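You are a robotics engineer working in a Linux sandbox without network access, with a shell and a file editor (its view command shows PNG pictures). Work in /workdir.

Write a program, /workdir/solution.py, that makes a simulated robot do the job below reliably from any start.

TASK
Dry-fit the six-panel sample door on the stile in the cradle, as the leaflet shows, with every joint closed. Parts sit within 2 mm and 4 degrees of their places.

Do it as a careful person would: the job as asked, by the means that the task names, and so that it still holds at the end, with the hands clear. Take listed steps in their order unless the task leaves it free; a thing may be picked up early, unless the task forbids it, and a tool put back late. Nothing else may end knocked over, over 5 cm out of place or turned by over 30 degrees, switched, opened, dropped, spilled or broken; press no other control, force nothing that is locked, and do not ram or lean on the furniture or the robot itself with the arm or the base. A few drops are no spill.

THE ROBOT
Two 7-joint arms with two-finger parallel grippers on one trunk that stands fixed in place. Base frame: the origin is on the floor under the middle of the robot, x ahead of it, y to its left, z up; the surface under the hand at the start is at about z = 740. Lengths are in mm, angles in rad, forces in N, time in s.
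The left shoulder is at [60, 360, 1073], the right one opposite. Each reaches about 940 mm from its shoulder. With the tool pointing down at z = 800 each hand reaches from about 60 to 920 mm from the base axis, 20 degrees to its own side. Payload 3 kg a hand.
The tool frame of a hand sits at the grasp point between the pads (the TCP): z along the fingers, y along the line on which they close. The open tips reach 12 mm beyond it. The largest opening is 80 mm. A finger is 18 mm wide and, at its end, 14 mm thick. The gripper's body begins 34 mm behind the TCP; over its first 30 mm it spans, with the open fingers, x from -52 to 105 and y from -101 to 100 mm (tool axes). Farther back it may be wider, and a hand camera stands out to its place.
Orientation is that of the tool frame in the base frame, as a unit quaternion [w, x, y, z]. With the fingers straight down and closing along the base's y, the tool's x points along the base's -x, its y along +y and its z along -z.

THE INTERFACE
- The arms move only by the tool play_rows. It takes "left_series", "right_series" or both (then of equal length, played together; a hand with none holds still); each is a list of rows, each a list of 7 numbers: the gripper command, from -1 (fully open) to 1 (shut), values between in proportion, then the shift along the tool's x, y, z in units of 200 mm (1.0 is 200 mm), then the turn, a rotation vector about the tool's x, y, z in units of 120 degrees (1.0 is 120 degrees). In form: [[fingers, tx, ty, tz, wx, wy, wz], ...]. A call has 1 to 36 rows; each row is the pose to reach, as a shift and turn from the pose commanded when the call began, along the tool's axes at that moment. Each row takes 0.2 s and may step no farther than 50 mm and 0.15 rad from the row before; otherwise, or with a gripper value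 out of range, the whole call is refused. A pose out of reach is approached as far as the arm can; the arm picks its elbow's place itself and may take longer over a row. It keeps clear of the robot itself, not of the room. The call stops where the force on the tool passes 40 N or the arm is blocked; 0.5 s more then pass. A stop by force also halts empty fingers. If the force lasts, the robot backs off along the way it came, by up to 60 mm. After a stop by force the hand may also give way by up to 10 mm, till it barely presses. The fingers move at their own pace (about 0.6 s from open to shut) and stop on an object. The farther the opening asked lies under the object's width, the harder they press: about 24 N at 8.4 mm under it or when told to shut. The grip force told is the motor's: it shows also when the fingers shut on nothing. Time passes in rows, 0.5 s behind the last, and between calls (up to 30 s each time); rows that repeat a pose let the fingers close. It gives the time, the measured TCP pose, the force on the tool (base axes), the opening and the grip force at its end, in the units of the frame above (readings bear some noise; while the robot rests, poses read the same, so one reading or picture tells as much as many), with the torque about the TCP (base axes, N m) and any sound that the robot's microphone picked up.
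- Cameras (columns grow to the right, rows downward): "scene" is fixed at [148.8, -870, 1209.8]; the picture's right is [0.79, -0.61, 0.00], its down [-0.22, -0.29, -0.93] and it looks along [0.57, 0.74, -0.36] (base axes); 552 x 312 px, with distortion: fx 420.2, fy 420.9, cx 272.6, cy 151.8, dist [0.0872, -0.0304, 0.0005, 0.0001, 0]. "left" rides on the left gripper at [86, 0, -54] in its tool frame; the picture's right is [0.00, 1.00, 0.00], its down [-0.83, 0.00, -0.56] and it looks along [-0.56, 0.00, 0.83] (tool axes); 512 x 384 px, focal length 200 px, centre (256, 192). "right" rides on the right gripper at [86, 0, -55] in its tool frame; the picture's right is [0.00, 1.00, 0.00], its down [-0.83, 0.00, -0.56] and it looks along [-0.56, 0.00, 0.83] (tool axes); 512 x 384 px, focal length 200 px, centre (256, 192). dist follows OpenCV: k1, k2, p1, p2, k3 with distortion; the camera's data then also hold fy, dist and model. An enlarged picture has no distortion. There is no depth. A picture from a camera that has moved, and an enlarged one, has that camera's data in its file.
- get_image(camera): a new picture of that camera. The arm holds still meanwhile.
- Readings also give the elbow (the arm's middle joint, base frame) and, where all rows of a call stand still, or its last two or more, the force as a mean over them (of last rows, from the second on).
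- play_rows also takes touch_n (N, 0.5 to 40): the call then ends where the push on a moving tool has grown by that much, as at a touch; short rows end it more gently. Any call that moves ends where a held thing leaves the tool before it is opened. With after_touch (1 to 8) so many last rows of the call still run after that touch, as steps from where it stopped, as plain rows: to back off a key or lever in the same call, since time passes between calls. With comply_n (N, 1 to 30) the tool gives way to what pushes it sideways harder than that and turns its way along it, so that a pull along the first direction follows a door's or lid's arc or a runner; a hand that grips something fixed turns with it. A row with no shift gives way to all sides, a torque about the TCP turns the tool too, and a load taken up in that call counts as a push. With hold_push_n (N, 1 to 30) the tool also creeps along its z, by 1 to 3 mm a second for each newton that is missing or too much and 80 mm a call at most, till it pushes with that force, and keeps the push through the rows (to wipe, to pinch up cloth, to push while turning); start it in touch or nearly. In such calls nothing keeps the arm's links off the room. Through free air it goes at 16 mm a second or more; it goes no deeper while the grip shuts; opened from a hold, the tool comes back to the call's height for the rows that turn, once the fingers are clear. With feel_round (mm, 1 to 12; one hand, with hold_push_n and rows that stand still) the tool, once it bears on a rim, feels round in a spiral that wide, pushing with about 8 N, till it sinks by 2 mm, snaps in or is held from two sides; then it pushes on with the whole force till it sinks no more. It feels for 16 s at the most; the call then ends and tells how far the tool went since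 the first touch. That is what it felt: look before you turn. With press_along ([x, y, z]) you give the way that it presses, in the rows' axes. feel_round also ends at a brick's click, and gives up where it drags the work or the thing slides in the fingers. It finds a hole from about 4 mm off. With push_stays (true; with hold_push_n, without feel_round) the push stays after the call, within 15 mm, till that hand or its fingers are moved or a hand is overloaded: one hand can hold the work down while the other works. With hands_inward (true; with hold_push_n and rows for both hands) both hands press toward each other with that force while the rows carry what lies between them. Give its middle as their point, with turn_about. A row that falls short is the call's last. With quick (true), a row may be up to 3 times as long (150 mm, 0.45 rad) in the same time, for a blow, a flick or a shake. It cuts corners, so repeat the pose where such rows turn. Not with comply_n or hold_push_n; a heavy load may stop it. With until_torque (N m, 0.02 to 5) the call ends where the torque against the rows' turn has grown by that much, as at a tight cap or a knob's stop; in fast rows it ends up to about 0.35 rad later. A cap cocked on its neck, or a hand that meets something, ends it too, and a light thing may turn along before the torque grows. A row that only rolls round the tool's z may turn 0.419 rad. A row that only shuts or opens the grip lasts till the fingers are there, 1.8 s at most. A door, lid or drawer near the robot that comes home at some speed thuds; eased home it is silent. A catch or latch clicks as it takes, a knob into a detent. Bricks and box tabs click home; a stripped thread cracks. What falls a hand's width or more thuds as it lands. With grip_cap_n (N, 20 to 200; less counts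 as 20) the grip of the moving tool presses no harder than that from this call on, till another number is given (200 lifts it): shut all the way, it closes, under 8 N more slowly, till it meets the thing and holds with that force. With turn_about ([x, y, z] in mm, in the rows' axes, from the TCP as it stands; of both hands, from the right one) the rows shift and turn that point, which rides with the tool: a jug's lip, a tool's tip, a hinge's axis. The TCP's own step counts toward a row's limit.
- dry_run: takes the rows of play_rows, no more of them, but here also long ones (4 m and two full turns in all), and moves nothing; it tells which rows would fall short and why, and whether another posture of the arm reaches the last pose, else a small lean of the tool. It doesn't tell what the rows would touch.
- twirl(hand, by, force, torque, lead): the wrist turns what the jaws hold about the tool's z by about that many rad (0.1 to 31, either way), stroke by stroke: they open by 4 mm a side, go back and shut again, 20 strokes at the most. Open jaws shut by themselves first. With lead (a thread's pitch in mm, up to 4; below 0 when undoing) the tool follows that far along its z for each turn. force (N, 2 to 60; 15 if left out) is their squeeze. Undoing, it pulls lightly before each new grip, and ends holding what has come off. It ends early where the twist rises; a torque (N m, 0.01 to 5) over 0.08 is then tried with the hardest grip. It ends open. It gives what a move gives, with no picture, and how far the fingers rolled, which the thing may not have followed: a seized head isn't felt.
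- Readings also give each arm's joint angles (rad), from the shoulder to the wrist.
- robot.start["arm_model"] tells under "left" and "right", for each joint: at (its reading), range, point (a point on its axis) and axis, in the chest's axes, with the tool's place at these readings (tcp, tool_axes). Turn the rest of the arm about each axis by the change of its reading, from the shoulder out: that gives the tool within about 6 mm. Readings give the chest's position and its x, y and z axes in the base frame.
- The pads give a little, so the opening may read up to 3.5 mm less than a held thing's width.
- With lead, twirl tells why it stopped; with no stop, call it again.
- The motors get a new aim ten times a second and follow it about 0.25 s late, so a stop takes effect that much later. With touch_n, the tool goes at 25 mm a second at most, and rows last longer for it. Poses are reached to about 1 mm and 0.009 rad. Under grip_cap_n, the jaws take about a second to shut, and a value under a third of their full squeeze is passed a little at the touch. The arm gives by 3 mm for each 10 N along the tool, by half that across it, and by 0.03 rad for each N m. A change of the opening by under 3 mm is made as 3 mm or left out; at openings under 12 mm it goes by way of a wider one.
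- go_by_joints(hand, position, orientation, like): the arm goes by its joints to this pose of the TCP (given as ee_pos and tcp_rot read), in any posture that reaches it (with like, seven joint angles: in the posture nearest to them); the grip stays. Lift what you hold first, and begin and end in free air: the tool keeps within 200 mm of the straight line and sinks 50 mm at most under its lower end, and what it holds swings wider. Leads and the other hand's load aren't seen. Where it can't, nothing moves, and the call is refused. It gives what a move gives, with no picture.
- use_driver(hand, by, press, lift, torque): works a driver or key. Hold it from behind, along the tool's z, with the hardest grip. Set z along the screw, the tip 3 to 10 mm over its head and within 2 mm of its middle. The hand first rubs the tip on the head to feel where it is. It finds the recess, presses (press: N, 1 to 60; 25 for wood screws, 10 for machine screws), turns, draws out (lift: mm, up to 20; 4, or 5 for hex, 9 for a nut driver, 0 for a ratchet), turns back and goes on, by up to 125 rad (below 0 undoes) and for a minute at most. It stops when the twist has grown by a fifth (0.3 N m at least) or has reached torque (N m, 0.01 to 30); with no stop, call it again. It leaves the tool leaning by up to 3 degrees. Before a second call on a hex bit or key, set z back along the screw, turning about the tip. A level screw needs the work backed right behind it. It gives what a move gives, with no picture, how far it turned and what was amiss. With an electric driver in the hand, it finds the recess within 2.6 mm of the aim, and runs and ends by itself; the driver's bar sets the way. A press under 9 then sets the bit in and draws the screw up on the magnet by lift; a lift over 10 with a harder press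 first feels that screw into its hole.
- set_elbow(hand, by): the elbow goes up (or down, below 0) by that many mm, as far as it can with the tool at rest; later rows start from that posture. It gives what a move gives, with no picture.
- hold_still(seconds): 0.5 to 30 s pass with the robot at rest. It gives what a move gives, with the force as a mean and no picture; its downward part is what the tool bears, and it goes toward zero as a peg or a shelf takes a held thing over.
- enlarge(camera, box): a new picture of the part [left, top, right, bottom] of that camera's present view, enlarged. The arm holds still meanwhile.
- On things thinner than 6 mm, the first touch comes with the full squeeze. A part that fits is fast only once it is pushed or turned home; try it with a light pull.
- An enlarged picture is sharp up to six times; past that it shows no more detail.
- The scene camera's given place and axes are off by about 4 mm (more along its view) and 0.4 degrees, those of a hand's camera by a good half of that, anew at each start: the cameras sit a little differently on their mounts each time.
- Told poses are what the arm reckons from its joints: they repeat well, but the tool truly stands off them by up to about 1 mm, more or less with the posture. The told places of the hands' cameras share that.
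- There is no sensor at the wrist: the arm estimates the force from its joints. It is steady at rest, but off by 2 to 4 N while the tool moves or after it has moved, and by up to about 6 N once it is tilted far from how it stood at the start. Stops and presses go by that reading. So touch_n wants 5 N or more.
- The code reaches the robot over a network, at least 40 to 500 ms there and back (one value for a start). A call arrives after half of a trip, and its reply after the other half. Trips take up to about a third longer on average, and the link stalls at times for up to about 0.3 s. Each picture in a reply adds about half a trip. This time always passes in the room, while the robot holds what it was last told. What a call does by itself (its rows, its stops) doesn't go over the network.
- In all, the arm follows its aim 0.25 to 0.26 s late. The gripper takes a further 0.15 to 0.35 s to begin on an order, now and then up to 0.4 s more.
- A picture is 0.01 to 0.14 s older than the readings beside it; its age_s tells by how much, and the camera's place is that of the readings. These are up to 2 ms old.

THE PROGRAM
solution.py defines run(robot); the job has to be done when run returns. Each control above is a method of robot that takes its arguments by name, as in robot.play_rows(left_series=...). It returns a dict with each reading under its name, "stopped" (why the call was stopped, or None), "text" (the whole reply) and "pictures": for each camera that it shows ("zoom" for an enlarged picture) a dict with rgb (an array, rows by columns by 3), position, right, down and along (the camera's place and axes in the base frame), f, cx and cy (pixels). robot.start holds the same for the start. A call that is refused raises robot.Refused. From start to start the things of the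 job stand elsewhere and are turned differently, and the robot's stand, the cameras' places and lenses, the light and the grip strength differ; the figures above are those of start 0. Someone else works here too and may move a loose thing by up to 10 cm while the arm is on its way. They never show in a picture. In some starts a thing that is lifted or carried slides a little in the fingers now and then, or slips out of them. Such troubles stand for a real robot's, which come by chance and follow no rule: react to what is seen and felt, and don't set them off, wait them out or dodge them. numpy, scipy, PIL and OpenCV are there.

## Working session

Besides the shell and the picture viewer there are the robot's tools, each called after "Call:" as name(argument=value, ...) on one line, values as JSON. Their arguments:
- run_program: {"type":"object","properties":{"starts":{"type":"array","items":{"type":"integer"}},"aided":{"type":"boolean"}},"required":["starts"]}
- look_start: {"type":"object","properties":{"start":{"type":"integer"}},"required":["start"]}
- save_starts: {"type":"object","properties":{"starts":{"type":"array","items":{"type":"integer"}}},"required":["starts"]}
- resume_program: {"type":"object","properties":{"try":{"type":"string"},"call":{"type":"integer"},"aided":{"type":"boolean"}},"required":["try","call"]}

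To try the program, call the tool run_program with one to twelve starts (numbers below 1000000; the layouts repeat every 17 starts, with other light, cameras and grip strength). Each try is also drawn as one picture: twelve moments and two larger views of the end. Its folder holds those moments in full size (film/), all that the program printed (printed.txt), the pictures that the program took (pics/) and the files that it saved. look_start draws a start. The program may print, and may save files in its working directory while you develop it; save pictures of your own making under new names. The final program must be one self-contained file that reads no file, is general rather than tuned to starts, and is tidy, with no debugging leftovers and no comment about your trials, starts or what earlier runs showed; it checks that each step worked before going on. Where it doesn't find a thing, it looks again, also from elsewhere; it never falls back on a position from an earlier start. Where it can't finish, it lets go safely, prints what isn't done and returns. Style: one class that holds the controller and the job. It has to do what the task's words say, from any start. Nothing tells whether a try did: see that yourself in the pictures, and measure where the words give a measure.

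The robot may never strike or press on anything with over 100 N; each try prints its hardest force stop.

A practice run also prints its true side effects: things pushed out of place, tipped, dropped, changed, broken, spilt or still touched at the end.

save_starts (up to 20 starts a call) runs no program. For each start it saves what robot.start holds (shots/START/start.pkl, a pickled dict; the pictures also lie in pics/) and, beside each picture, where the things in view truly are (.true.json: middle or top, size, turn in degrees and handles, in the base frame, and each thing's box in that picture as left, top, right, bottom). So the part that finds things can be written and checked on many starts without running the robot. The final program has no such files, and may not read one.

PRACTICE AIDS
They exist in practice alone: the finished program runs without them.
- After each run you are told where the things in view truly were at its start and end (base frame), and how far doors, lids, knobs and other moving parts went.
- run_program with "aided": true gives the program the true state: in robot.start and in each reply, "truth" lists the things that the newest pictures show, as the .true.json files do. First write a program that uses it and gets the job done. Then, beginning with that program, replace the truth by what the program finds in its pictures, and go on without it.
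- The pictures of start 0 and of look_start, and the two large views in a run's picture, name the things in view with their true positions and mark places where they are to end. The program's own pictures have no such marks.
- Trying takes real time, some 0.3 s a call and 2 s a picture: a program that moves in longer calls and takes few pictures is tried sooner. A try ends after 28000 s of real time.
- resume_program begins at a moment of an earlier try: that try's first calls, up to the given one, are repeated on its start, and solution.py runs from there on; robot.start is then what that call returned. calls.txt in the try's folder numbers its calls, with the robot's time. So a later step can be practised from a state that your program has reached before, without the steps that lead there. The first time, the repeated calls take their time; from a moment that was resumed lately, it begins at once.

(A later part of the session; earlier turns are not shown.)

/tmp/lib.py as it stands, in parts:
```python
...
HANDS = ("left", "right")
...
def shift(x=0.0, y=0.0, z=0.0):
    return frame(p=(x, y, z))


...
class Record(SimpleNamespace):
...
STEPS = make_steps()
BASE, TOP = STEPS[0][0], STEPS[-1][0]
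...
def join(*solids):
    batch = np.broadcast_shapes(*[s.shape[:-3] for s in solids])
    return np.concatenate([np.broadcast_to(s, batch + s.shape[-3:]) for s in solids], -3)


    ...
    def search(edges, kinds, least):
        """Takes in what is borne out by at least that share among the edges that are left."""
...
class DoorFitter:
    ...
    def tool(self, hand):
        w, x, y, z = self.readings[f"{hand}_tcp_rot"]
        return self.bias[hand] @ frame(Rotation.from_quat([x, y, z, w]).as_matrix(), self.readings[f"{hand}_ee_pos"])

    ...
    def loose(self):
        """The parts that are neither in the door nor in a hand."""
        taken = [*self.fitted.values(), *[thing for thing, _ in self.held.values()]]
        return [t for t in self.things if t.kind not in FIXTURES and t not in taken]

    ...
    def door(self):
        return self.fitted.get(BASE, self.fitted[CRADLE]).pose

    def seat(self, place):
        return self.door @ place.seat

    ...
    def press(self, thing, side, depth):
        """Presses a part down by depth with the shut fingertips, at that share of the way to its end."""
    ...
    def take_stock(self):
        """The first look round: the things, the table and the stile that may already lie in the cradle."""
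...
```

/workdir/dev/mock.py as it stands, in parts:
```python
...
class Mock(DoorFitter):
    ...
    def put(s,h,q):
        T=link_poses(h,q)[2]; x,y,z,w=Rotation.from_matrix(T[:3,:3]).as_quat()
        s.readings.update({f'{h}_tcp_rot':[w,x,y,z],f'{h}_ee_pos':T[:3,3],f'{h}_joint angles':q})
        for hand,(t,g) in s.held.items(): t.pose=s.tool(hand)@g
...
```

```bash
cd /workdir && ls runs/028_start108/pics | grep -E "_(left|right).png" | sort -n | awk 'NR>1' | tr '\n' ' ' | fold -w 200 | sed -n '14,30p'; cat dev/x3.py; cat dev/xd.py; cat dev/build.py; cat dev/lg.sh; cat dev/ed.py
```

```text
ng 2194_right.png 2211_left.png 2217_right.png 2226_left.png 2232_right.png 2251_left.png 2259_left.png 2271_left.png 2286_left.png 2292_right.png 2307_right.png 2318_right.png 2333_left.png 2339_righ
t.png 2348_left.png 2354_right.png 2372_left.png 2380_left.png 2389_left.png 2397_left.png 2410_right.png 2418_right.png 2429_left.png 2439_left.png 2452_right.png 2459_right.png 2468_right.png 2478_r
ight.png 2490_left.png 2502_right.png 2514_left.png 2523_left.png 2532_left.png 2540_left.png 2552_right.png 2560_right.png 2571_left.png 2580_left.png 2593_right.png 2600_right.png 2609_right.png 261
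8_right.png 2630_left.png 2642_right.png 2654_left.png 2663_left.png 2672_left.png 2680_left.png 2692_right.png 2700_right.png 2711_left.png 2720_left.png 2733_right.png 2740_right.png 2748_right.png 
2758_right.png 2770_left.png 2782_right.png 2792_right.png 2816_right.png 2822_left.png 2831_left.png 2839_left.png 2845_right.png 2861_right.png 2867_left.png 2885_left.png 2895_left.png 2909_right.p
ng 2915_left.png 2924_right.png 2930_left.png 2954_left.png 2960_right.png 2975_left.png 2989_right.png 2995_left.png 3005_right.png 3011_left.png 3037_left.png 3043_right.png 3060_left.png 3074_right
.png 3080_left.png 3099_left.png 3105_right.png 3116_right.png 3124_right.png 3130_left.png 3145_left.png 3158_right.png 3164_left.png 3173_right.png 3179_left.png 3188_right.png 3194_left.png 3216_le
ft.png 3222_right.png 3235_right.png 3243_right.png 3249_left.png 3262_left.png 3268_right.png 3286_right.png 3295_right.png 3301_left.png 3319_left.png 3331_left.png 3345_right.png 3351_left.png 3360
_right.png 3366_left.png 3375_right.png 3381_left.png 3403_left.png 3409_right.png 3424_left.png 3438_right.png 3444_left.png 3453_right.png 3459_left.png 3468_right.png 3474_left.png 3497_left.png 35
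03_right.png 3519_left.png 3533_right.png 3539_left.png 3548_right.png 3554_left.png 3563_right.png 3569_left.png 3593_left.png 3599_right.png 3615_left.png 3624_left.png 3636_right.png 3643_right.png
 3650_right.png 3661_left.png 3670_left.png 3681_right.png 3689_right.png 3696_right.png 3703_right.png 3711_right.png 3718_right.png 3725_right.png 3733_right.png 3743_left.png 3750_left.png 3757_lef
t.png 3765_left.png 3773_left.png 3781_left.png 3789_left.png 3797_left.png 3805_left.png 3815_right.png 3822_right.png 3830_right.png 3839_right.png 3846_right.png 3855_right.png 3863_right.png 3873_
left.png 3880_left.png 3888_left.png 3896_left.png 3903_left.png 3911_left.png 3919_left.png 3927_left.png 3935_left.png 3945_right.png 3954_right.png 3962_right.png 3969_right.png 3977_right.png 3985
_right.png 3993_right.png 4005_left.png 4013_left.png 4020_left.png 4027_left.png 4035_left.png 4043_left.png 4050_left.png 4058_left.png 4065_left.png 4077_right.png 4084_right.png 4092_right.png 410
0_right.png 4108_right.png 4118_right.png 4128_right.png 4141_left.png 4148_left.png 4156_left.png 4169_right.png 4176_right.png 4187_left.png 4195_left.png 4203_left.png 4211_left.png 4218_left.png 4
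230_right.png 4237_right.png 4245_right.png 4253_right.png 4261_right.png 4269_right.png 4277_right.png 4287_left.png 4294_left.png 4302_left.png 4310_left.png 4318_left.png 4325_left.png 4333_left.pn
g 4341_left.png 4349_left.png 4361_right.png 4369_right.png 4378_right.png 4386_right.png 4395_right.png 4403_right.png 4411_right.png 4420_right.png 4428_right.png 4438_left.png 4446_left.png 4455_le
import os,pickle,time,traceback,sys
np.set_printoptions(precision=2,suppress=True,linewidth=170)
_f=open('log.txt','w'); os.makedirs('ov',exist_ok=True); os.makedirs('st',exist_ok=True)
_S=SimpleNamespace(n=0,depth=0,truth={},ov=0,t0=time.time())
def _nm(t): return t.kind.replace(' muntin','M').replace(' rail','R').replace(' panel','P').replace('medium','med')
def _pp(T): return '('+' '.join(f'{v:.1f}' for v in T[:3,3])+'|'+' '.join(f'{v:.1f}' for v in Rotation.from_matrix(T[:3,:3]).as_euler('ZYX',degrees=True))+')'
def _log(*a): print(' '*_S.depth+' '.join(str(x) for x in a),file=_f,flush=True)
def _tr(t):
    c=[v for v in _S.truth if v['name'].replace('door ','').replace('raised ','').split()[-1]==t.kind.split()[-1]]
    if not c: return ''
    v=min(c,key=lambda v:length(t.pose[:3,3]-v['centre'])); d=t.pose[:3,3]-v['centre']
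    return f"[true {v['centre']} y{v['yaw']} t{v['tilt']}{' ERR' if abs(d).max()>2.5 else ''}]"
def _rgb(p): return np.clip(np.exp(p.tone/TONES)-40,0,255).astype(np.uint8)
def _draw(p,things):
    im=_rgb(p)
    for t in things:
        i=seen_samples(p,t,things)
        if not len(i): continue
        s,o,scale,_=edge_offsets(p,t,i,.7); ok=(s>.015)&(abs(o)<np.maximum(1,.7*scale))
        d=t.shape.along[i]*t.shape.span[i,None]*.2
        a=project(p,apply(t.pose,t.shape.at[i]-d))[0]; b=project(p,apply(t.pose,t.shape.at[i]+d))[0]
        for x,y,k in zip(a,b,ok): cv2.line(im,tuple((x*16).clip(-1e6,1e6).astype(int).tolist()),tuple((y*16).clip(-1e6,1e6).astype(int).tolist()),(0,90,255) if k else (255,0,0),1,cv2.LINE_AA,4)
    return im
def _ov(s,pictures):
    names=[]
    for p in pictures:
        _S.ov+=1; cv2.imwrite(f'ov/{_S.ov}.jpg',_draw(p,s.things)[...,::-1],[1,88]); names.append(_S.ov)
    return 'ov'+','.join(map(str,names))
def _pack(s,pictures,name,**more):
    V=[dict(rgb=cv2.imencode('.jpg',_rgb(p),[1,96])[1],pose=p.pose,f=p.f,centre=p.centre+.5,screens=p.screens,tool=p.tool,hand=p.hand) for p in pictures]
    pickle.dump(dict(V=V,things=[(t.kind,t.pose) for t in s.things],truth=_S.truth,**more),open(f'st/{name}.pkl','wb'))
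_B=DoorFitter
def _state(s):
    P=[CRADLE]+[p for st in STEPS for p in st]; ix=lambda t:s.things.index(t)
    def enc(v):
        if isinstance(v,Record) and v in s.things: return ('T',ix(v))
        if isinstance(v,Record) and v in P: return ('P',P.index(v))
        if isinstance(v,dict): return ('D',[(enc(a),enc(b)) for a,b in v.items()])
        if isinstance(v,(list,tuple,set)): return ('L',type(v),[enc(a) for a in v])
        if isinstance(v,Record): return ('R',{a:enc(b) for a,b in vars(v).items() if a!='shape'})
        return ('V',v)
    return dict(things=[{k:v for k,v in vars(t).items() if k!='shape'} for t in s.things],rest={k:enc(v) for k,v in vars(s).items() if k not in('robot','readings','things')})
def _restore(s,d):
    P=[CRADLE]+[p for st in STEPS for p in st]
    s.things=[make_thing(t['kind'],t['pose']) for t in d['things']]
    for a,b in zip(s.things,d['things']): vars(a).update(b)
    def dec(v):
        if v[0]=='T': return s.things[v[1]]
        if v[0]=='P': return P[v[1]]
        if v[0]=='D': return {dec(a):dec(b) for a,b in v[1]}
        if v[0]=='L': return v[1](dec(a) for a in v[2])
        if v[0]=='R': return Record(**{a:dec(b) for a,b in v[1].items()})
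        return v[1]
    vars(s).update({k:dec(v) for k,v in d['rest'].items()})
class DoorFitter(_B):
    def call(s,name,**a):
        _S.n+=1
        try: r=super().call(name,**a)
        except s.robot.Refused as e: _log(f'#{_S.n} REFUSED',name,str(e)[:300],a.get('hand'),np.round(a.get('like',0),2),'other',s.tool(OTHER[a.get('hand','left')])[:3,3].round()); raise
        if r.get('truth') and name=='get_image': _S.truth=r['truth']
        h='left' if 'left_series' in a else 'right' if 'right_series' in a else a.get('hand')
        if r.get('stopped') or 'touch_n' in a or 'hold_push_n' in a:
            _log(f'#{_S.n}',name,h,{k:v for k,v in a.items() if k in('touch_n','hold_push_n','comply_n')},'F',r.get(f'{h}_ft_force'),s.tool(h)[:3,3].round(1),'STOP '+str(r['stopped'])[:110] if r.get('stopped') else '')
        if name=='go_by_joints' and apart(*link_poses(h,np.array([s.joints(h),a['like']]))[0])[1]>8: _log('posture off',(s.joints(h)-a['like']).round(2))
        for l in r.get('text','').split('\n'):
            if any(w in l.lower() for w in('sound','heard','thud')): _log('SOUND',l[:200])
        return r
    def observe(s,t,pictures,pivot,moves,landmarks,*more):
        b=t.pose; c=[p.pose for p in pictures]; t0=time.process_time()
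        if os.path.exists('/workdir/dev/PACK') and t in s.things: _pack(s,pictures,f'o{_S.ov+1}',free=[s.things.index(t)],pivot=pivot,moves=moves,landmarks=[s.things.index(x) for x in landmarks],fitted=[s.things.index(x) for x in s.fitted.values()],held={h:s.things.index(x) for h,(x,_) in s.held.items()},tools={h:s.tool(h) for h in HANDS})
        r=super().observe(t,pictures,pivot,moves,landmarks,*more)
        _log('see',_nm(t),_pp(t.pose),_tr(t),'d','%.1f/%.1f'%apart(b,t.pose),'cam',' '.join('%.1f'%apart(x,p.pose)[0] for x,p in zip(c,pictures)),'sh%.2f'%r,_ov(s,pictures),'%.0fs'%(time.process_time()-t0))
        return r
    def sweep(s,*a):
        P=super().sweep(*a); _pack(s,P,f'sweep{_S.n}'); return P
    def circle(s,*a):
        P=super().circle(*a); _pack(s,P,f'circle{_S.n}'); return P
    def survey(s,*a,**k):
        _log('survey',a); super().survey(*a,**k)
        _log('lacking',s.lacking(),' '.join(_nm(t)+str(t.pose[:3,3].round().astype(int)) for t in s.things))
    def __init__(s,robot):
        super().__init__(robot)
        if s.robot.start['time_s']>1:
            import glob
            for f in sorted(f for f in glob.glob("/workdir/runs/*_start*/st/at_*.pkl") if abs(float(f.split('_')[-1][:-4])-s.robot.start['time_s'])<4)[::-1]:
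                d=pickle.load(open(f,'rb'))
                if abs(d['q']-np.r_[s.joints('left'),s.joints('right')]).max()<.01:
                    _restore(s,d); _S.n=d['n']; _log('restored',f); return
            raise SystemExit('no state')
    def advance(s):
        pickle.dump(dict(_state(s),n=_S.n,q=np.r_[s.joints('left'),s.joints('right')]),open(f"st/at_{_S.n}_{s.readings['time_s']:.1f}.pkl",'wb'))
        _log(f"== call {_S.n} t={s.readings['time_s']:.0f} real={time.time()-_S.t0:.0f} fitted={len(s.fitted)-1}")
        if time.time()-_S.t0>globals().get('CAP',4500) or os.path.exists('/workdir/dev/STOP') or os.path.exists('STOP'): raise SystemExit('stopped by hand')
        return super().advance()
    def note(s,m,*a): _log('MISHAP',m,'' if isinstance(m,Mishap) else 'BUG '+traceback.format_exc()); return super().note(m,*a)
def _wrap(name,fmt):
    if not hasattr(DoorFitter,name): return
    f=getattr(DoorFitter,name)
    def g(s,*a,**k):
        try: _log(name.upper(),fmt(s,*a,**k))
        except Exception as e: _log(name.upper(),'?')
        _S.depth+=1
        try: return f(s,*a,**k)
        finally: _S.depth-=1
    setattr(DoorFitter,name,g)
def _gd(g,pose): return f"ax{abs(g.tool[:3,1]).argmax()} at{(g.tool[:3,3]+PAD*g.tool[:3,2]).round()} z{(pose@g.tool)[:3,2].round(1)} c{g.cost:.1f}"
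_wrap('pick_up',lambda s,h,t,g:f"{h} {_nm(t)} {_gd(g,t.pose)} lean{apart(g.meet,g.tool)[1]:.0f}")
_wrap('hand_over',lambda s,h,t,p:f"{h} {_nm(t)} {_gd(p.taker,np.eye(4))}")
_wrap('insert',lambda s,h,t,p,f:f"{h} {_nm(t)} {_gd(f,f.pose)} rel{f.pose[2,3]-s.seat(p)[2,3]:.0f}")
_wrap('seat_home',lambda s,p,t,h:f"{_nm(t)} from {h:.1f}")
_wrap('close_on',lambda s,h,t,g:f"{h} {_nm(t)}")
_wrap('lay_down',lambda s,h,t,*a:f"{h} {_nm(t)}")
_wrap('drag',lambda s,t,w:f"{w.hand} {_nm(t)} o{w.opening} {w.corners[1][:2].round()}{w.corners[2][:2].round()} z{w.tips[:3,2].round(1)}")
_wrap('abandon',lambda s,h,t:f'SOUND abandon {h} {_nm(t)} {_pp(t.pose)}')
_wrap('examine',lambda s,t:f"{_nm(t)}")
_wrap('press',lambda s,t,*a:f"{_nm(t)} {np.round(a,2)}")
_wrap('let_go',lambda s,h,*a:f"{h} gap{s.gap(h):.1f} grip{s.readings[h+'_grasp_force']:.0f} F{s.readings[h+'_ft_force']}")
def run(robot):
    try: DoorFitter(robot).run()
    except SystemExit as e: _log(e)
    except Exception: _log(traceback.format_exc()); raise
    _log('END real',round(time.time()-_S.t0),'cpu',round(time.process_time()),'MB',__import__('resource').getrusage(0).ru_maxrss//1000)
# practice only: opens the fingers now and then to exercise the recovery
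_call=DoorFitter.call
_rng=np.random.default_rng(int(os.getcwd().split('start')[-1])); _S.drops=0
def call(s,name,**a):
    r=_call(s,name,**a)
    h='left' if 'left_series' in a else 'right' if 'right_series' in a else a.get('hand')
    if name in('go_by_joints','play_rows') and list(s.held)==[h] and _S.drops<5 and _rng.random()<(.035 if name=='go_by_joints' else .02):
        _S.drops+=1; t=s.held[h][0]; _log('SOUND injected drop',_nm(t),_pp(t.pose))
        s.robot.play_rows(**{f'{h}_series':[[1-min(s.gap(h)+8,80)/40,0,0,0,0,0,0]]*6}); _S.n+=1
        r=_call(s,'play_rows',**{f'{h}_series':[[1,0,0,0,0,0,0]]*5})
    return r
DoorFitter.call=call
import glob,sys
src=''.join(open(f).read() for f in sorted(glob.glob('/workdir/dev/p[0-9]*_*.py')))
if __name__=='__main__':
    open('/workdir/solution.py','w').write(src+''.join(f"\nexec(compile(open('/workdir/dev/{f}').read(),'{f}','exec'))\n" for f in sys.argv[1:]))
# lg.sh run : main events in one line each advance
grep -E "^(== |PICK_UP|HAND_OVER|INSERT|LAY_DOWN|DRAG|survey|MISHAP|END)|PRESS|SOUND|REFUSED|ERR\]|STOP|posture off" /workdir/runs/$1/log.txt | sed -E 's/^== call ([0-9]+).*/\n@\1/; s/^(PICK_UP|HAND_OVER|INSERT|LAY_DOWN|DRAG) (l|r)[a-z]+ ([A-Za-z]+).*/\1 \2 \3/; s/PICK_UP/pk/; s/HAND_OVER/ho/; s/INSERT/in/; s/LAY_DOWN/lay/; s/^ *#[0-9]+ play_rows.*touch_n.: ([0-9]+).*STOP.*/stop\1/; s/^ *#([0-9]+) REFUSED.*/refused/; s/^survey.*/survey/; s/^ *see ([A-Za-z]+).*ERR.*(ov[0-9]+).*/ERR \1 \2/; s/^ +//' | cut -c1-100 | tr '\n' ' ' | sed 's/  @/ | @/g'; echo
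def sub(f,a,b,n=1):
    s=open(f).read(); assert a in s,(f,a); open(f,'w').write(s.replace(a,b) if n==0 else s.replace(a,b,n))
def cut(f,a,b,new):
    s=open(f).read(); i=s.index(a); j=s.index(b,i) if b else len(s); open(f,'w').write(s[:i]+new+s[j:])
```

```bash
cd /workdir && cat > /tmp/pm.py <<'E'
import sys,glob,os,re
from PIL import Image, ImageDraw
run=sys.argv[1]
calls=[l.split() for l in open(f'/workdir/runs/{run}/calls.txt')]
gi=[int(c[0]) for c in calls if c[3]=='get_image']
fs=sorted([f for f in glob.glob(f'/workdir/runs/{run}/pics/*.png') if re.search('_(left|right).png',f) and not os.path.basename(f).startswith('000')],key=lambda f:int(os.path.basename(f).split('_')[0]))
print(len(gi),len(fs))
M=dict(zip(gi,fs))
ns=[int(a) for a in sys.argv[2:]]
W=Image.new('RGB',(3*512,((len(ns)+2)//3)*384))
for i,n in enumerate(ns):
    f=M[n]; im=Image.open(f).convert('RGB'); ImageDraw.Draw(im).text((4,4),f'{n} '+os.path.basename(f),fill=(255,255,0)); W.paste(im,((i%3)*512,(i//3)*384))
W.save('/tmp/a.png')
E
python3 /tmp/pm.py 028_start108 2262 2277 2283 2301 2309 2318 2326 2339 2347
```

```text
861 861
```

View /tmp/a.png

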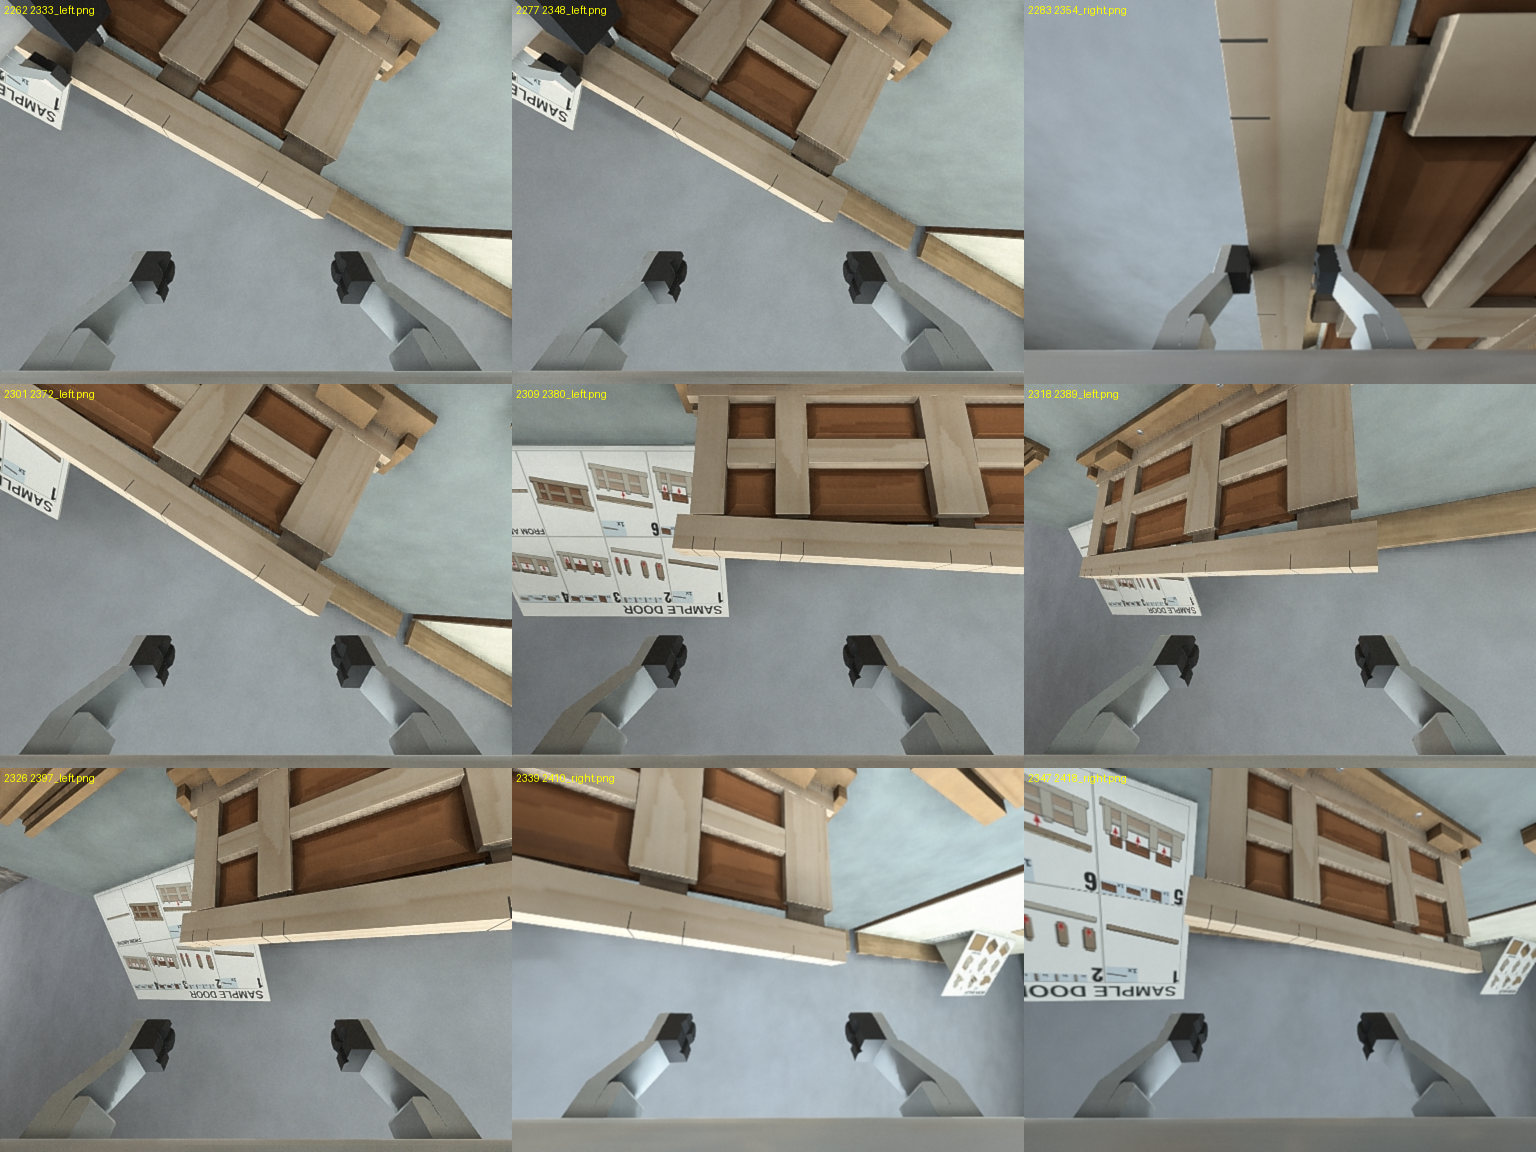

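```bash
cd /workdir && python3 /tmp/pm.py 028_start108 2718 2742 2748 2757 2834 2849 2855 2879 2885 2914 2930 2962
```

```text
861 861
```

View /tmp/a.png

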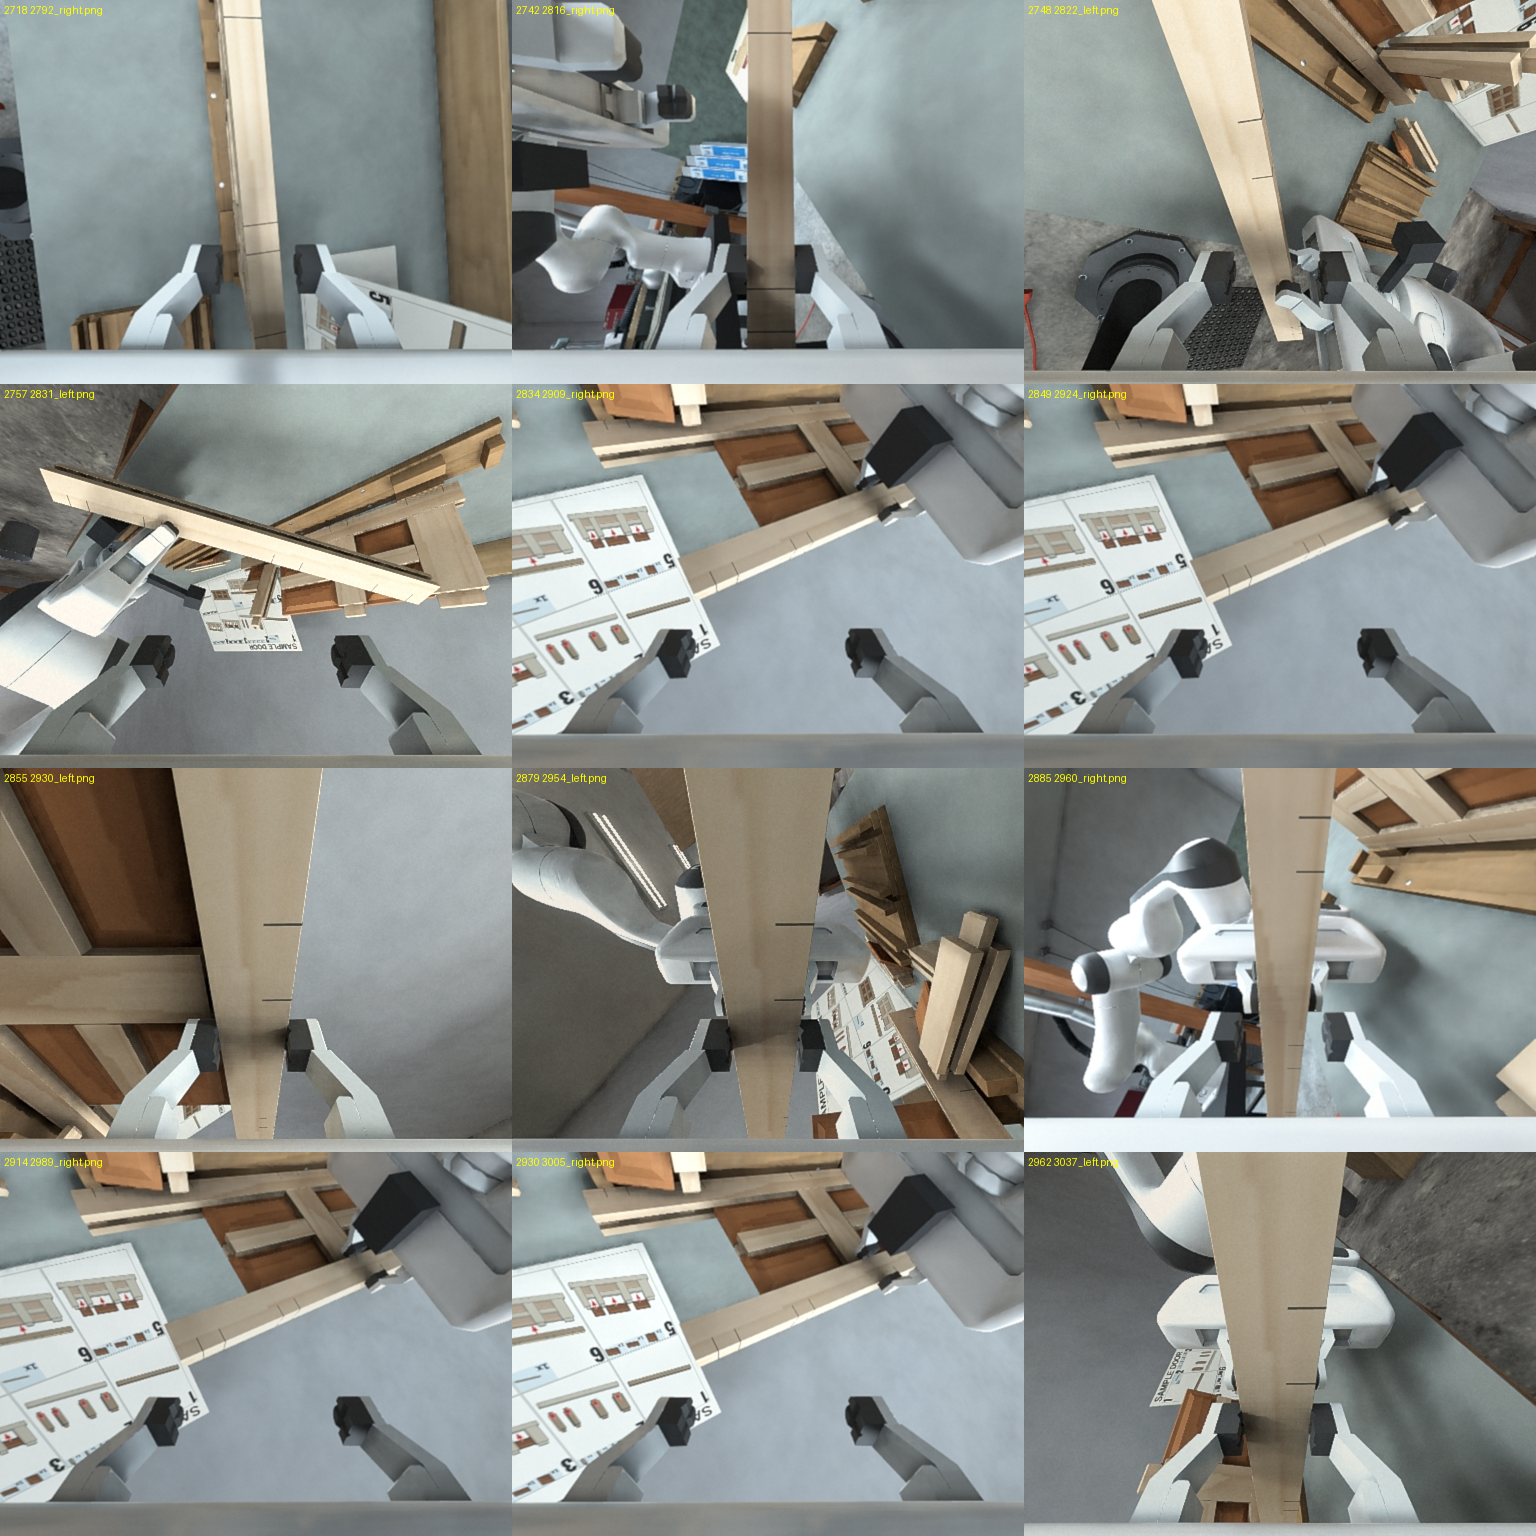

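```bash
cd /workdir && cat dev/mock.py; sed -n 455,655p solution.py
```

```text
from util import *
def world(L):
    T=truthof(L); W=[make_thing(k,P) for k,P in pickle.load(open(f'data/W{L}.pkl','rb'))]
    out=[t for t in fromtruth(T) if t.kind!='cradle']
    for w in W:
        if w.kind=='cradle':
            w.pose=frame(rot(2,-np.pi/2),np.r_[(w.pose[:2,3]/10).round()*10,768]); out.append(w)
        elif w.kind=='leaflet': out.append(w)
        elif sum(t.kind==w.kind for t in out)<STOCK[w.kind] and not any(length(t.pose[:3,3]-w.pose[:3,3])<8 and t.kind==w.kind for t in out):
            t=min(T,key=lambda t:length(w.pose[:3,3]-t['centre']))
            if length(w.pose[:3,3]-t['centre'])<5: w.pose[:3,3]=t['centre']
            out.append(w)
    if not any(t.kind=='leaflet' for t in out): out.append(make_thing('leaflet',shift(1040,-420,876)@turn(2,-90)))
    return out
class R0:
    start={}
    for h in HANDS:
        q=DoorFitter.PARKED; T=link_poses(h,q)[2]; x,y,z,w=Rotation.from_matrix(T[:3,:3]).as_quat()
        start.update({f'{h}_tcp_rot':[w,x,y,z],f'{h}_ee_pos':T[:3,3],f'{h}_joint angles':q,f'{h}_finger_gap':80})
def gd(g,pose): return f"ax{abs(g.tool[:3,1]).argmax()} at{(g.tool[:3,3]+PAD*g.tool[:3,2]).round()} z{(pose@g.tool)[:3,2].round(1)}"

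class Robot(R0):
    class Refused(Exception): pass
class Mock(DoorFitter):
    def __init__(s,L): super().__init__(Robot); s.L=L; s.log=[]; s.legs=0
    def put(s,h,q):
        T=link_poses(h,q)[2]; x,y,z,w=Rotation.from_matrix(T[:3,:3]).as_quat()
        s.readings.update({f'{h}_tcp_rot':[w,x,y,z],f'{h}_ee_pos':T[:3,3],f'{h}_joint angles':q})
        for hand,(t,g) in s.held.items(): t.pose=s.tool(hand)@g
    def force(s,h,T):
        x,y,z,w=Rotation.from_matrix(T[:3,:3]).as_quat(); s.readings.update({f'{h}_tcp_rot':[w,x,y,z],f'{h}_ee_pos':T[:3,3]})
        for hand,(t,g) in s.held.items(): t.pose=s.tool(hand)@g
    def call(s,name,**a):
        if name=='go_by_joints': s.put(a['hand'],np.array(a['like'])); s.legs+=1
        return {'stopped':None}
    def move(s,h,*poses,**k):
        for T in poses:
            q,c=postures(h,T); d=np.where(np.isfinite(c),length(q-s.joints(h)),np.inf)
            if np.isinf(d.min()): s.log.append('!unreach'); s.put(h,s.joints(h)); s.aim[h]=T; s.force(h,T); continue
            s.put(h,q[d.argmin()]); s.aim[h]=T
        return True
    def set_fingers(s,h,o):
        s.opening[h]=o; s.readings[f'{h}_finger_gap']=o or s.next_width
    next_width=0
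    def close_on(s,h,t,g): s.next_width=g.width; super().close_on(h,t,g); s.next_width=0
    def picture(s,h): return 1
    def track(s,*a,**k): return 1
    def check_hold(s,h): return True
    def examine(s,t): t.examined=True
    def sort_rails(s): pass
    def survey(s,spot=None):
        if not s.things: s.things=world(s.L)
        else: s.log.append('S' if spot is None else '')
        s.behind=None
    def seat_home(s,place,t,h=0):
        t.pose=s.seat(place); v=s.joint_views(t,t.pose[:3,3]); s.log.append(f'h{h:.0f}'+('' if v else '!noview'))
        if PRESS:
            n=s.legs; s.press(t,0,3)
            if n==s.legs: s.log.append('!nopress')
        s.fitted[place]=t
    def advance(s):
        s.steps=getattr(s,'steps',0)+1
        if s.steps>60 or len(s.fitted)>STOPAT: return False
        return super().advance()
    def nm(s,t): return t.kind.replace(' muntin','M').replace(' rail','R').replace(' panel','P').replace('medium','med')
    def pick_up(s,h,t,g): s.log.append(f"| {s.nm(t)} {h[0]}{abs(g.tool[:3,1]).argmax()}c{g.cost:.0f}"+(f" lean{apart(g.meet,g.tool)[1]:.0f}" if apart(g.meet,g.tool)[1]>1 else '')); super().pick_up(h,t,g)
    def hand_over(s,*a): s.log.append('pass'); super().hand_over(*a)
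    def lay_down(s,h,t,*a): super().lay_down(h,t,*a); t.pose=shift(z=2)@t.pose; s.log.append(f'aside{t.pose[:2,3].round()}')
    def drag(s,t,w): s.log.append(f'| drag {s.nm(t)} {w.hand[0]}{w.opening} {w.corners[1][:2].round()}{w.corners[-1][:2].round()}'); super().drag(t,w); t.pose=laid_flat(t,740)
    def insert(s,h,t,p,f): s.log.append(f'in{abs(f.tool[:3,1]).argmax()}'); super().insert(h,t,p,f)
    def note(s,m):
        if not isinstance(m,Mishap): raise m
        s.log.append('!'+str(m)); s.stirred+=[m.spot] if m.spot is not None else []
    def finish(s): pass
STOPAT=int(os.environ.get('STOPAT',99))
PRESS=False
if __name__=='__main__':
    PRESS=len(sys.argv)>2
    for L in map(int,sys.argv[1].split(',')):
        t=time.time(); m=Mock(L)
        try: m.run()
        except Exception as e: import traceback; traceback.print_exc(limit=-2)
        print(f'L{L} {time.time()-t:.0f}s legs{m.legs} left={[p.kind for p in m.open_places()]}',' '.join(m.log)[:900],flush=True)
            found[index] += np.clip(strength / 0.02 - 0.4, 0, 1) * (abs(offset) < np.maximum(1.0, slack * scale))
    return due, found


# ---------------------------------------------------------------- clearances

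NOTHING = np.zeros((0, 3, 5))


def solid(pose, boxes):
    """Boxes carried by a pose, as an array (..., box, 3, 5): axes, middle and half size in columns."""
    middle = apply(pose, boxes.mean(-2))
    out = np.empty(middle.shape + (5,))
    out[..., :3], out[..., 3], out[..., 4] = pose[..., None, :3, :3], middle, np.diff(boxes, axis=-2)[..., 0, :] / 2
    return out


def join(*solids):
    batch = np.broadcast_shapes(*[s.shape[:-3] for s in solids])
    return np.concatenate([np.broadcast_to(s, batch + s.shape[-3:]) for s in solids], -3)


def solid_of(things):
    return join(NOTHING, *[solid(t.pose, t.shape.boxes) for t in things])


def clearance(a, b, enough=20.0):
    """A lower bound of the gap between two solids, up to enough; below 0 where they overlap."""
    batch = np.broadcast_shapes(a.shape[:-3], b.shape[:-3])
    count = int(np.prod(batch))
    spans = [(abs(s[..., :3]) * s[..., None, :, 4]).sum(-1) for s in (a, b)]
    close = True
    for k in range(3):
        close = close & (abs(a[..., :, None, k, 3] - b[..., None, :, k, 3])
                         < spans[0][..., :, None, k] + spans[1][..., None, :, k] + enough)
    *where, i, j = np.nonzero(close)
    a, b = (np.broadcast_to(s, batch + s.shape[-3:])[(*where, n)] for s, n in ((a, i), (b, j)))
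    R = np.swapaxes(a[..., :3], 1, 2) @ b[..., :3]
    t = ((b[..., 3] - a[..., 3])[:, None] @ a[..., :3])[:, 0]
    size, ha, hb = abs(R), a[..., 4], b[..., 4]
    gap = np.maximum((abs(t) - ha - (size * hb[:, None]).sum(2)).max(1),
                     (abs((R * t[..., None]).sum(1)) - hb - (size * ha[..., None]).sum(1)).max(1))
    u, v = [1, 2, 0], [2, 0, 1]
    skew = (abs(t[:, v, None] * R[:, u] - t[:, u, None] * R[:, v]) - ha[:, u, None] * size[:, v]
            - ha[:, v, None] * size[:, u] - hb[:, None, u] * size[..., v] - hb[:, None, v] * size[..., u])
    skew = np.where(size < 0.999, skew / np.sqrt(np.maximum(1 - R ** 2, 1e-6)), -np.inf)
    out = np.full(count, float(enough))
    np.minimum.at(out, np.ravel_multi_index(where, batch) if batch else 0 * i, np.maximum(gap, skew.max((1, 2))))
    return out.reshape(batch)


# ---------------------------------------------------------------- the arms

LIMITS = np.array([(-2.86, 2.86), (-1.727, 1.727), (-2.86, 2.86), (0.467, 3.036),
                   (-2.86, 2.86), (-0.575, 3.124), (-3.647, 2.076)])   # the elbow is straight at 0.467
SHOULDER, UPPER, FORE, WRIST = np.array([(60, -360, 1073), (82.5, 0, 316), (-82.5, 0, 384), (-88, 0, 207)])
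MIRROR = {"left": np.diag([1.0, -1, 1, 1]), "right": np.eye(4)}
CAMERA = shift(86, 0, -54) @ turn(1, -34.3) @ turn(2, 90)   # about where it sits in the tool frame
ROLLS = np.linspace(*LIMITS[6], 66)[1:-1]
FOREARM_BOXES = np.array([[(-50, 40, -200), (50, 130, 52)], [(-56, -56, -400), (56, 90, -130)]], float)
WRIST_BOXES = np.array([[(-132, -50, -82), (-44, 50, 51)], [(-44, -56, -52), (48, 56, 51)]], float)


def link_poses(hand, q):
    """Poses of the forearm's end, the wrist and the tool."""
    R = rot(2, q[..., 0]) @ rot(1, q[..., 1]) @ rot(2, q[..., 2])
    at = SHOULDER + R @ UPPER
    R = R @ rot(1, q[..., 3])
    forearm = frame(R @ rot(2, q[..., 4]), at + R @ FORE)
    wrist = forearm @ frame(rot(1, q[..., 5]))
    return [MIRROR[hand] @ T @ MIRROR[hand] for T in (forearm, wrist, wrist @ frame(rot(2, q[..., 6]), WRIST))]


def arm_solid(hand, q):
    forearm, wrist, _ = link_poses(hand, q)
    return join(solid(forearm, FOREARM_BOXES), solid(wrist, WRIST_BOXES))


def within_reach(hand, tool):
    """A quick test that rules out most tool poses which the arm can't take."""
    to_shoulder = apply(inv(tool), apply(MIRROR[hand], SHOULDER[None]))[..., 0, :]
    to_wrist = np.hypot(length(to_shoulder[..., :2]) + WRIST[0], to_shoulder[..., 2] + WRIST[2])
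    return to_wrist < length(UPPER) + length(FORE)


def postures(hand, tool):
    """Joint angles for tool poses, two for each angle of the last joint, and their strains (inf: out of reach)."""
    T = (MIRROR[hand] @ tool @ MIRROR[hand])[..., None, :, :]
    q7, flipped = np.tile(ROLLS, 2), np.repeat([False, True], len(ROLLS))
    R = T[..., :3, :3] @ rot(2, -q7)
    d = ((SHOULDER - T[..., :3, 3])[..., None, :] @ R)[..., 0, :] + WRIST
    bend = ((d ** 2).sum(-1) - UPPER @ UPPER - FORE @ FORE) / (2 * length(UPPER) * length(FORE))
    q4 = np.arccos(np.clip(bend, -1, 1)) + LIMITS[3, 0]
    v = -FORE - rot(1, -q4) @ UPPER
    sine = -d[..., 1] / v[..., 0]
    q5 = np.arcsin(np.clip(sine, -1, 1))
    q5 = np.where(flipped, -q5 % (2 * np.pi) - np.pi, q5)
    q6 = (np.arctan2(v[..., 0] * np.cos(q5), v[..., 2]) - np.arctan2(d[..., 0], d[..., 2]) + 2) % (2 * np.pi) - 2
    R = R @ rot(1, -q6) @ rot(2, -q5) @ rot(1, -q4)
    s = np.where(R[..., 2, 0] < 0, 1, -1)
    q = np.stack([np.arctan2(s * R[..., 1, 2], s * R[..., 0, 2]), s * np.arccos(np.clip(R[..., 2, 2], -1, 1)),
                  np.arctan2(s * R[..., 2, 1], -s * R[..., 2, 0]), q4, q5, q6, q7 + 0 * q4], -1)
    return q, np.where((abs(bend) < 1) & (abs(sine) < 1), strain(q), np.inf)


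def strain(q):
    """How awkward postures are: near a joint's limit, stretched out, twisted or with the elbow before the chest."""
    room = np.minimum(q - LIMITS[:, 0], LIMITS[:, 1] - q)
    inward = np.sin(q[..., 0]) * np.sin(q[..., 1])
    cost = 20 * ((np.maximum(0, 0.45 - room) ** 2).sum(-1) + np.maximum(0, inward - 0.6) ** 2)
    cost += (q - (0, 0, 0, 0, 0, 0, -0.3)) ** 2 @ (0.1, 0, 0.15, 0, 0.08, 0, 0.03)
    return np.where((room.min(-1) > 0.08) & (inward < 0.8), cost, np.inf)


# ---------------------------------------------------------------- grasps

PAD, TIP = 3.4, 12.3     # how far the pads' middle and the fingertips lie beyond the TCP
PLAY, BACK = 10.0, 45.0  # how much wider than a part the fingers open; the length of a straight approach
RISE, OVER = 70.0, 35.0  # how high a part is lifted; how far over its hosts its way down begins
LEANS = (0, 10, 18)      # by how many degrees the hand may come in askew
TURNS = Rotation.random(1500, random_state=0).as_matrix()


def pick_from(table, index):
    """Rows of a record of arrays."""
    return Record(**{name: np.asarray(column)[index] for name, column in vars(table).items()})


def stack(tables):
    return Record(**{name: np.concatenate([getattr(t, name) for t in tables]) for name in vars(tables[0])})


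def grasp_bands(kind):
    """For each axis along which the fingers can close on a part: its width and where the pads' middle may lie."""
    def spread(half, step):
        return np.linspace(-half, half, 2 * int(np.ceil(half / step)) + 1)

    x = SHAPES[kind].boxes[0, 1, 0]
    if kind == "stile":
        return [(1, 22, spread(180, 30), [0], [-13, -8, 0, 8, 13]),
                (2, 32, spread(180, 30), [-13.9, -4, 0, 4, 13.9], [0])]
    if kind.endswith("rail"):
        return [(0, 2 * x, [0], [-8, -4, 0, 4, 8], spread(52, 18)), (1, 22, spread(x - 7, 21), [0], spread(52, 18))]
    if kind.endswith("muntin"):
        return [(1, 22, spread(x - 8, 16), [0], [-10, -5, 0, 5, 10]), (2, 26, spread(x - 8, 16), [-4, 0, 4], [0])]
    return [(1, 14, spread(x - 19, 14), [0], [-11, 0, 11]), (2, 61, spread(x - 14, 14), [-4.5, 0, 4.5], [0])]


@functools.cache
def grasps_of(kind, lean=0):
    """Grasps of a part: the tool's pose in the part's frame on the way in (meet) and once it holds (tool).

    With lean, the hand comes in askew by so many degrees and the part turns square as the fingers shut.
    """
    shape, sets = SHAPES[kind], []
    for axis, width, *spots in grasp_bands(kind):
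        spots = np.array(list(itertools.product(*spots)), float)
        turns = frame(rot(axis, rad(np.arange(0, 360, 15))) @ np.roll(np.eye(3), axis - 1, 0))
        pads = (frame(p=spots)[:, None, None] @ turns[:, None] @ np.array([np.eye(4), turn(2, 180)])).reshape(-1, 4, 4)
        at, way = pads[:, :3, 3], pads[:, :3, 2]
        reach_in = ((shape.high + at * np.sign(way)) / np.maximum(abs(way), 1e-6)).min(1)
        cost = (length(at) / 70) ** 2 + abs(at[:, 1]) / 20 + np.maximum(7 - reach_in, 0) / 3 + lean / 5
        for side in {lean, -lean}:
            sets.append(Record(meet=pads @ turn(0, side) @ shift(z=-PAD), tool=pads @ shift(z=-PAD), cost=cost,
                               width=0 * cost + width, opening=0 * cost + min(80, width + PLAY + 0.5 * lean)))
    grasps = stack(sets)
    hands = solid(grasps.meet, hand_boxes(grasps.opening, BACK))
    return pick_from(grasps, clearance(hands, solid(np.eye(4), shape.boxes), 3) > 1.5)


def fingertip_poses(point, along, pitches, yaws=(0,)):
    """Tool poses that set both fingertips side by side, along a level direction, on a point from above."""
    along = unit(along * (1, 1, 0))
    down = frame(np.c_[np.cross(along, -UP), along, -UP], point)
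    return np.array([down @ turn(2, yaw + side) @ turn(1, pitch) @ shift(7 * np.sign(pitch), 0, -TIP)
                     for side in (0, 180) for yaw in yaws for pitch in pitches])


def laid_flat(thing, table):
    """The pose that a part takes when it settles on the table."""
    R = thing.pose[:3, :3]
    upmost = np.where(abs(R[2]) == abs(R[2]).max(), np.sign(R[2]), 0)
    pose = frame(Rotation.align_vectors([UP], [R @ upmost])[0].as_matrix() @ R, thing.pose[:3, 3])
    return shift(z=table - apply(pose, thing.shape.corners)[:, 2].min()) @ pose


def best_few(options, count, random):
    """A varied choice of the feasible options, leaning to the cheap ones."""
    order = np.argsort(options.cost + random.exponential(1.5, len(options.cost)))[:count]
    return pick_from(options, order[np.isfinite(options.cost[order])])


def passing_costs(givers, takers):
    """For each pair of grasps on one part: what handing it over costs; inf where the hands would meet."""
    a, b = (solid(g.tool, hand_boxes(g.width + PLAY, BACK)[:, :-1]) for g in (givers, takers))
    gaps = np.reshape([clearance(one, b, 15) for one in a], (len(a), len(b)))
    return np.where(gaps > 3, 2.5 + 6 / np.maximum(gaps, 3), np.inf)


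# ---------------------------------------------------------------- finding things
```

```bash
cd /workdir/dev && export OMP_NUM_THREADS=1 && cat > t33.py <<'E'
from mock import *
def built(L,upto=99):
    m=Mock(L); m.take_stock()
    k=0
    for st in STEPS:
        for p in st:
            if p in m.fitted or k>=upto: k+=1; continue
            t=next(t for t in m.loose() if t.kind==p.kind); t.pose=m.seat(p); m.fitted[p]=t; k+=1
    return m
if __name__=='__main__':
  for L in map(int,sys.argv[1].split(',')):
    m=built(L); t=m.fitted.pop(TOP); out=[]
    for side in (-.9,-.7,-.4,0,.4,.7,.9):
        for depth in (3,16):
            t.pose=shift(z=depth/2)@m.seat(TOP)
            n=m.legs; m.log=[]
            try: m.press(t,side,depth)
            except Mishap as e: m.log.append(str(e))
            out.append(f"{side}/{depth}:{'ok' if m.legs>n else 'NO'}{m.log or ''}")
            for h in HANDS: m.put(h,m.PARKED); m.aim[h]=m.tool(h)
    print(L,m.door[:3,3].round(),m.door[:3,0].round(),' '.join(out),flush=True)
E
python3 t33.py 6,0,4
```

```text
6 [870.   0. 768.] [ 0. -1.  0.] -0.9/3:ok -0.9/16:ok -0.7/3:ok -0.7/16:ok -0.4/3:ok -0.4/16:ok 0/3:ok 0/16:ok 0.4/3:ok 0.4/16:ok 0.7/3:ok 0.7/16:ok 0.9/3:ok 0.9/16:ok
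0 [820.   0. 768.] [ 0. -1.  0.] -0.9/3:ok -0.9/16:ok -0.7/3:ok -0.7/16:ok -0.4/3:ok -0.4/16:ok 0/3:ok 0/16:ok 0.4/3:ok 0.4/16:ok 0.7/3:ok 0.7/16:ok 0.9/3:ok 0.9/16:ok
4 [820. 150. 768.] [ 0. -1.  0.] -0.9/3:ok -0.9/16:ok -0.7/3:ok -0.7/16:ok -0.4/3:ok -0.4/16:ok 0/3:ok 0/16:ok 0.4/3:ok 0.4/16:ok 0.7/3:ok 0.7/16:ok 0.9/3:ok 0.9/16:ok
```

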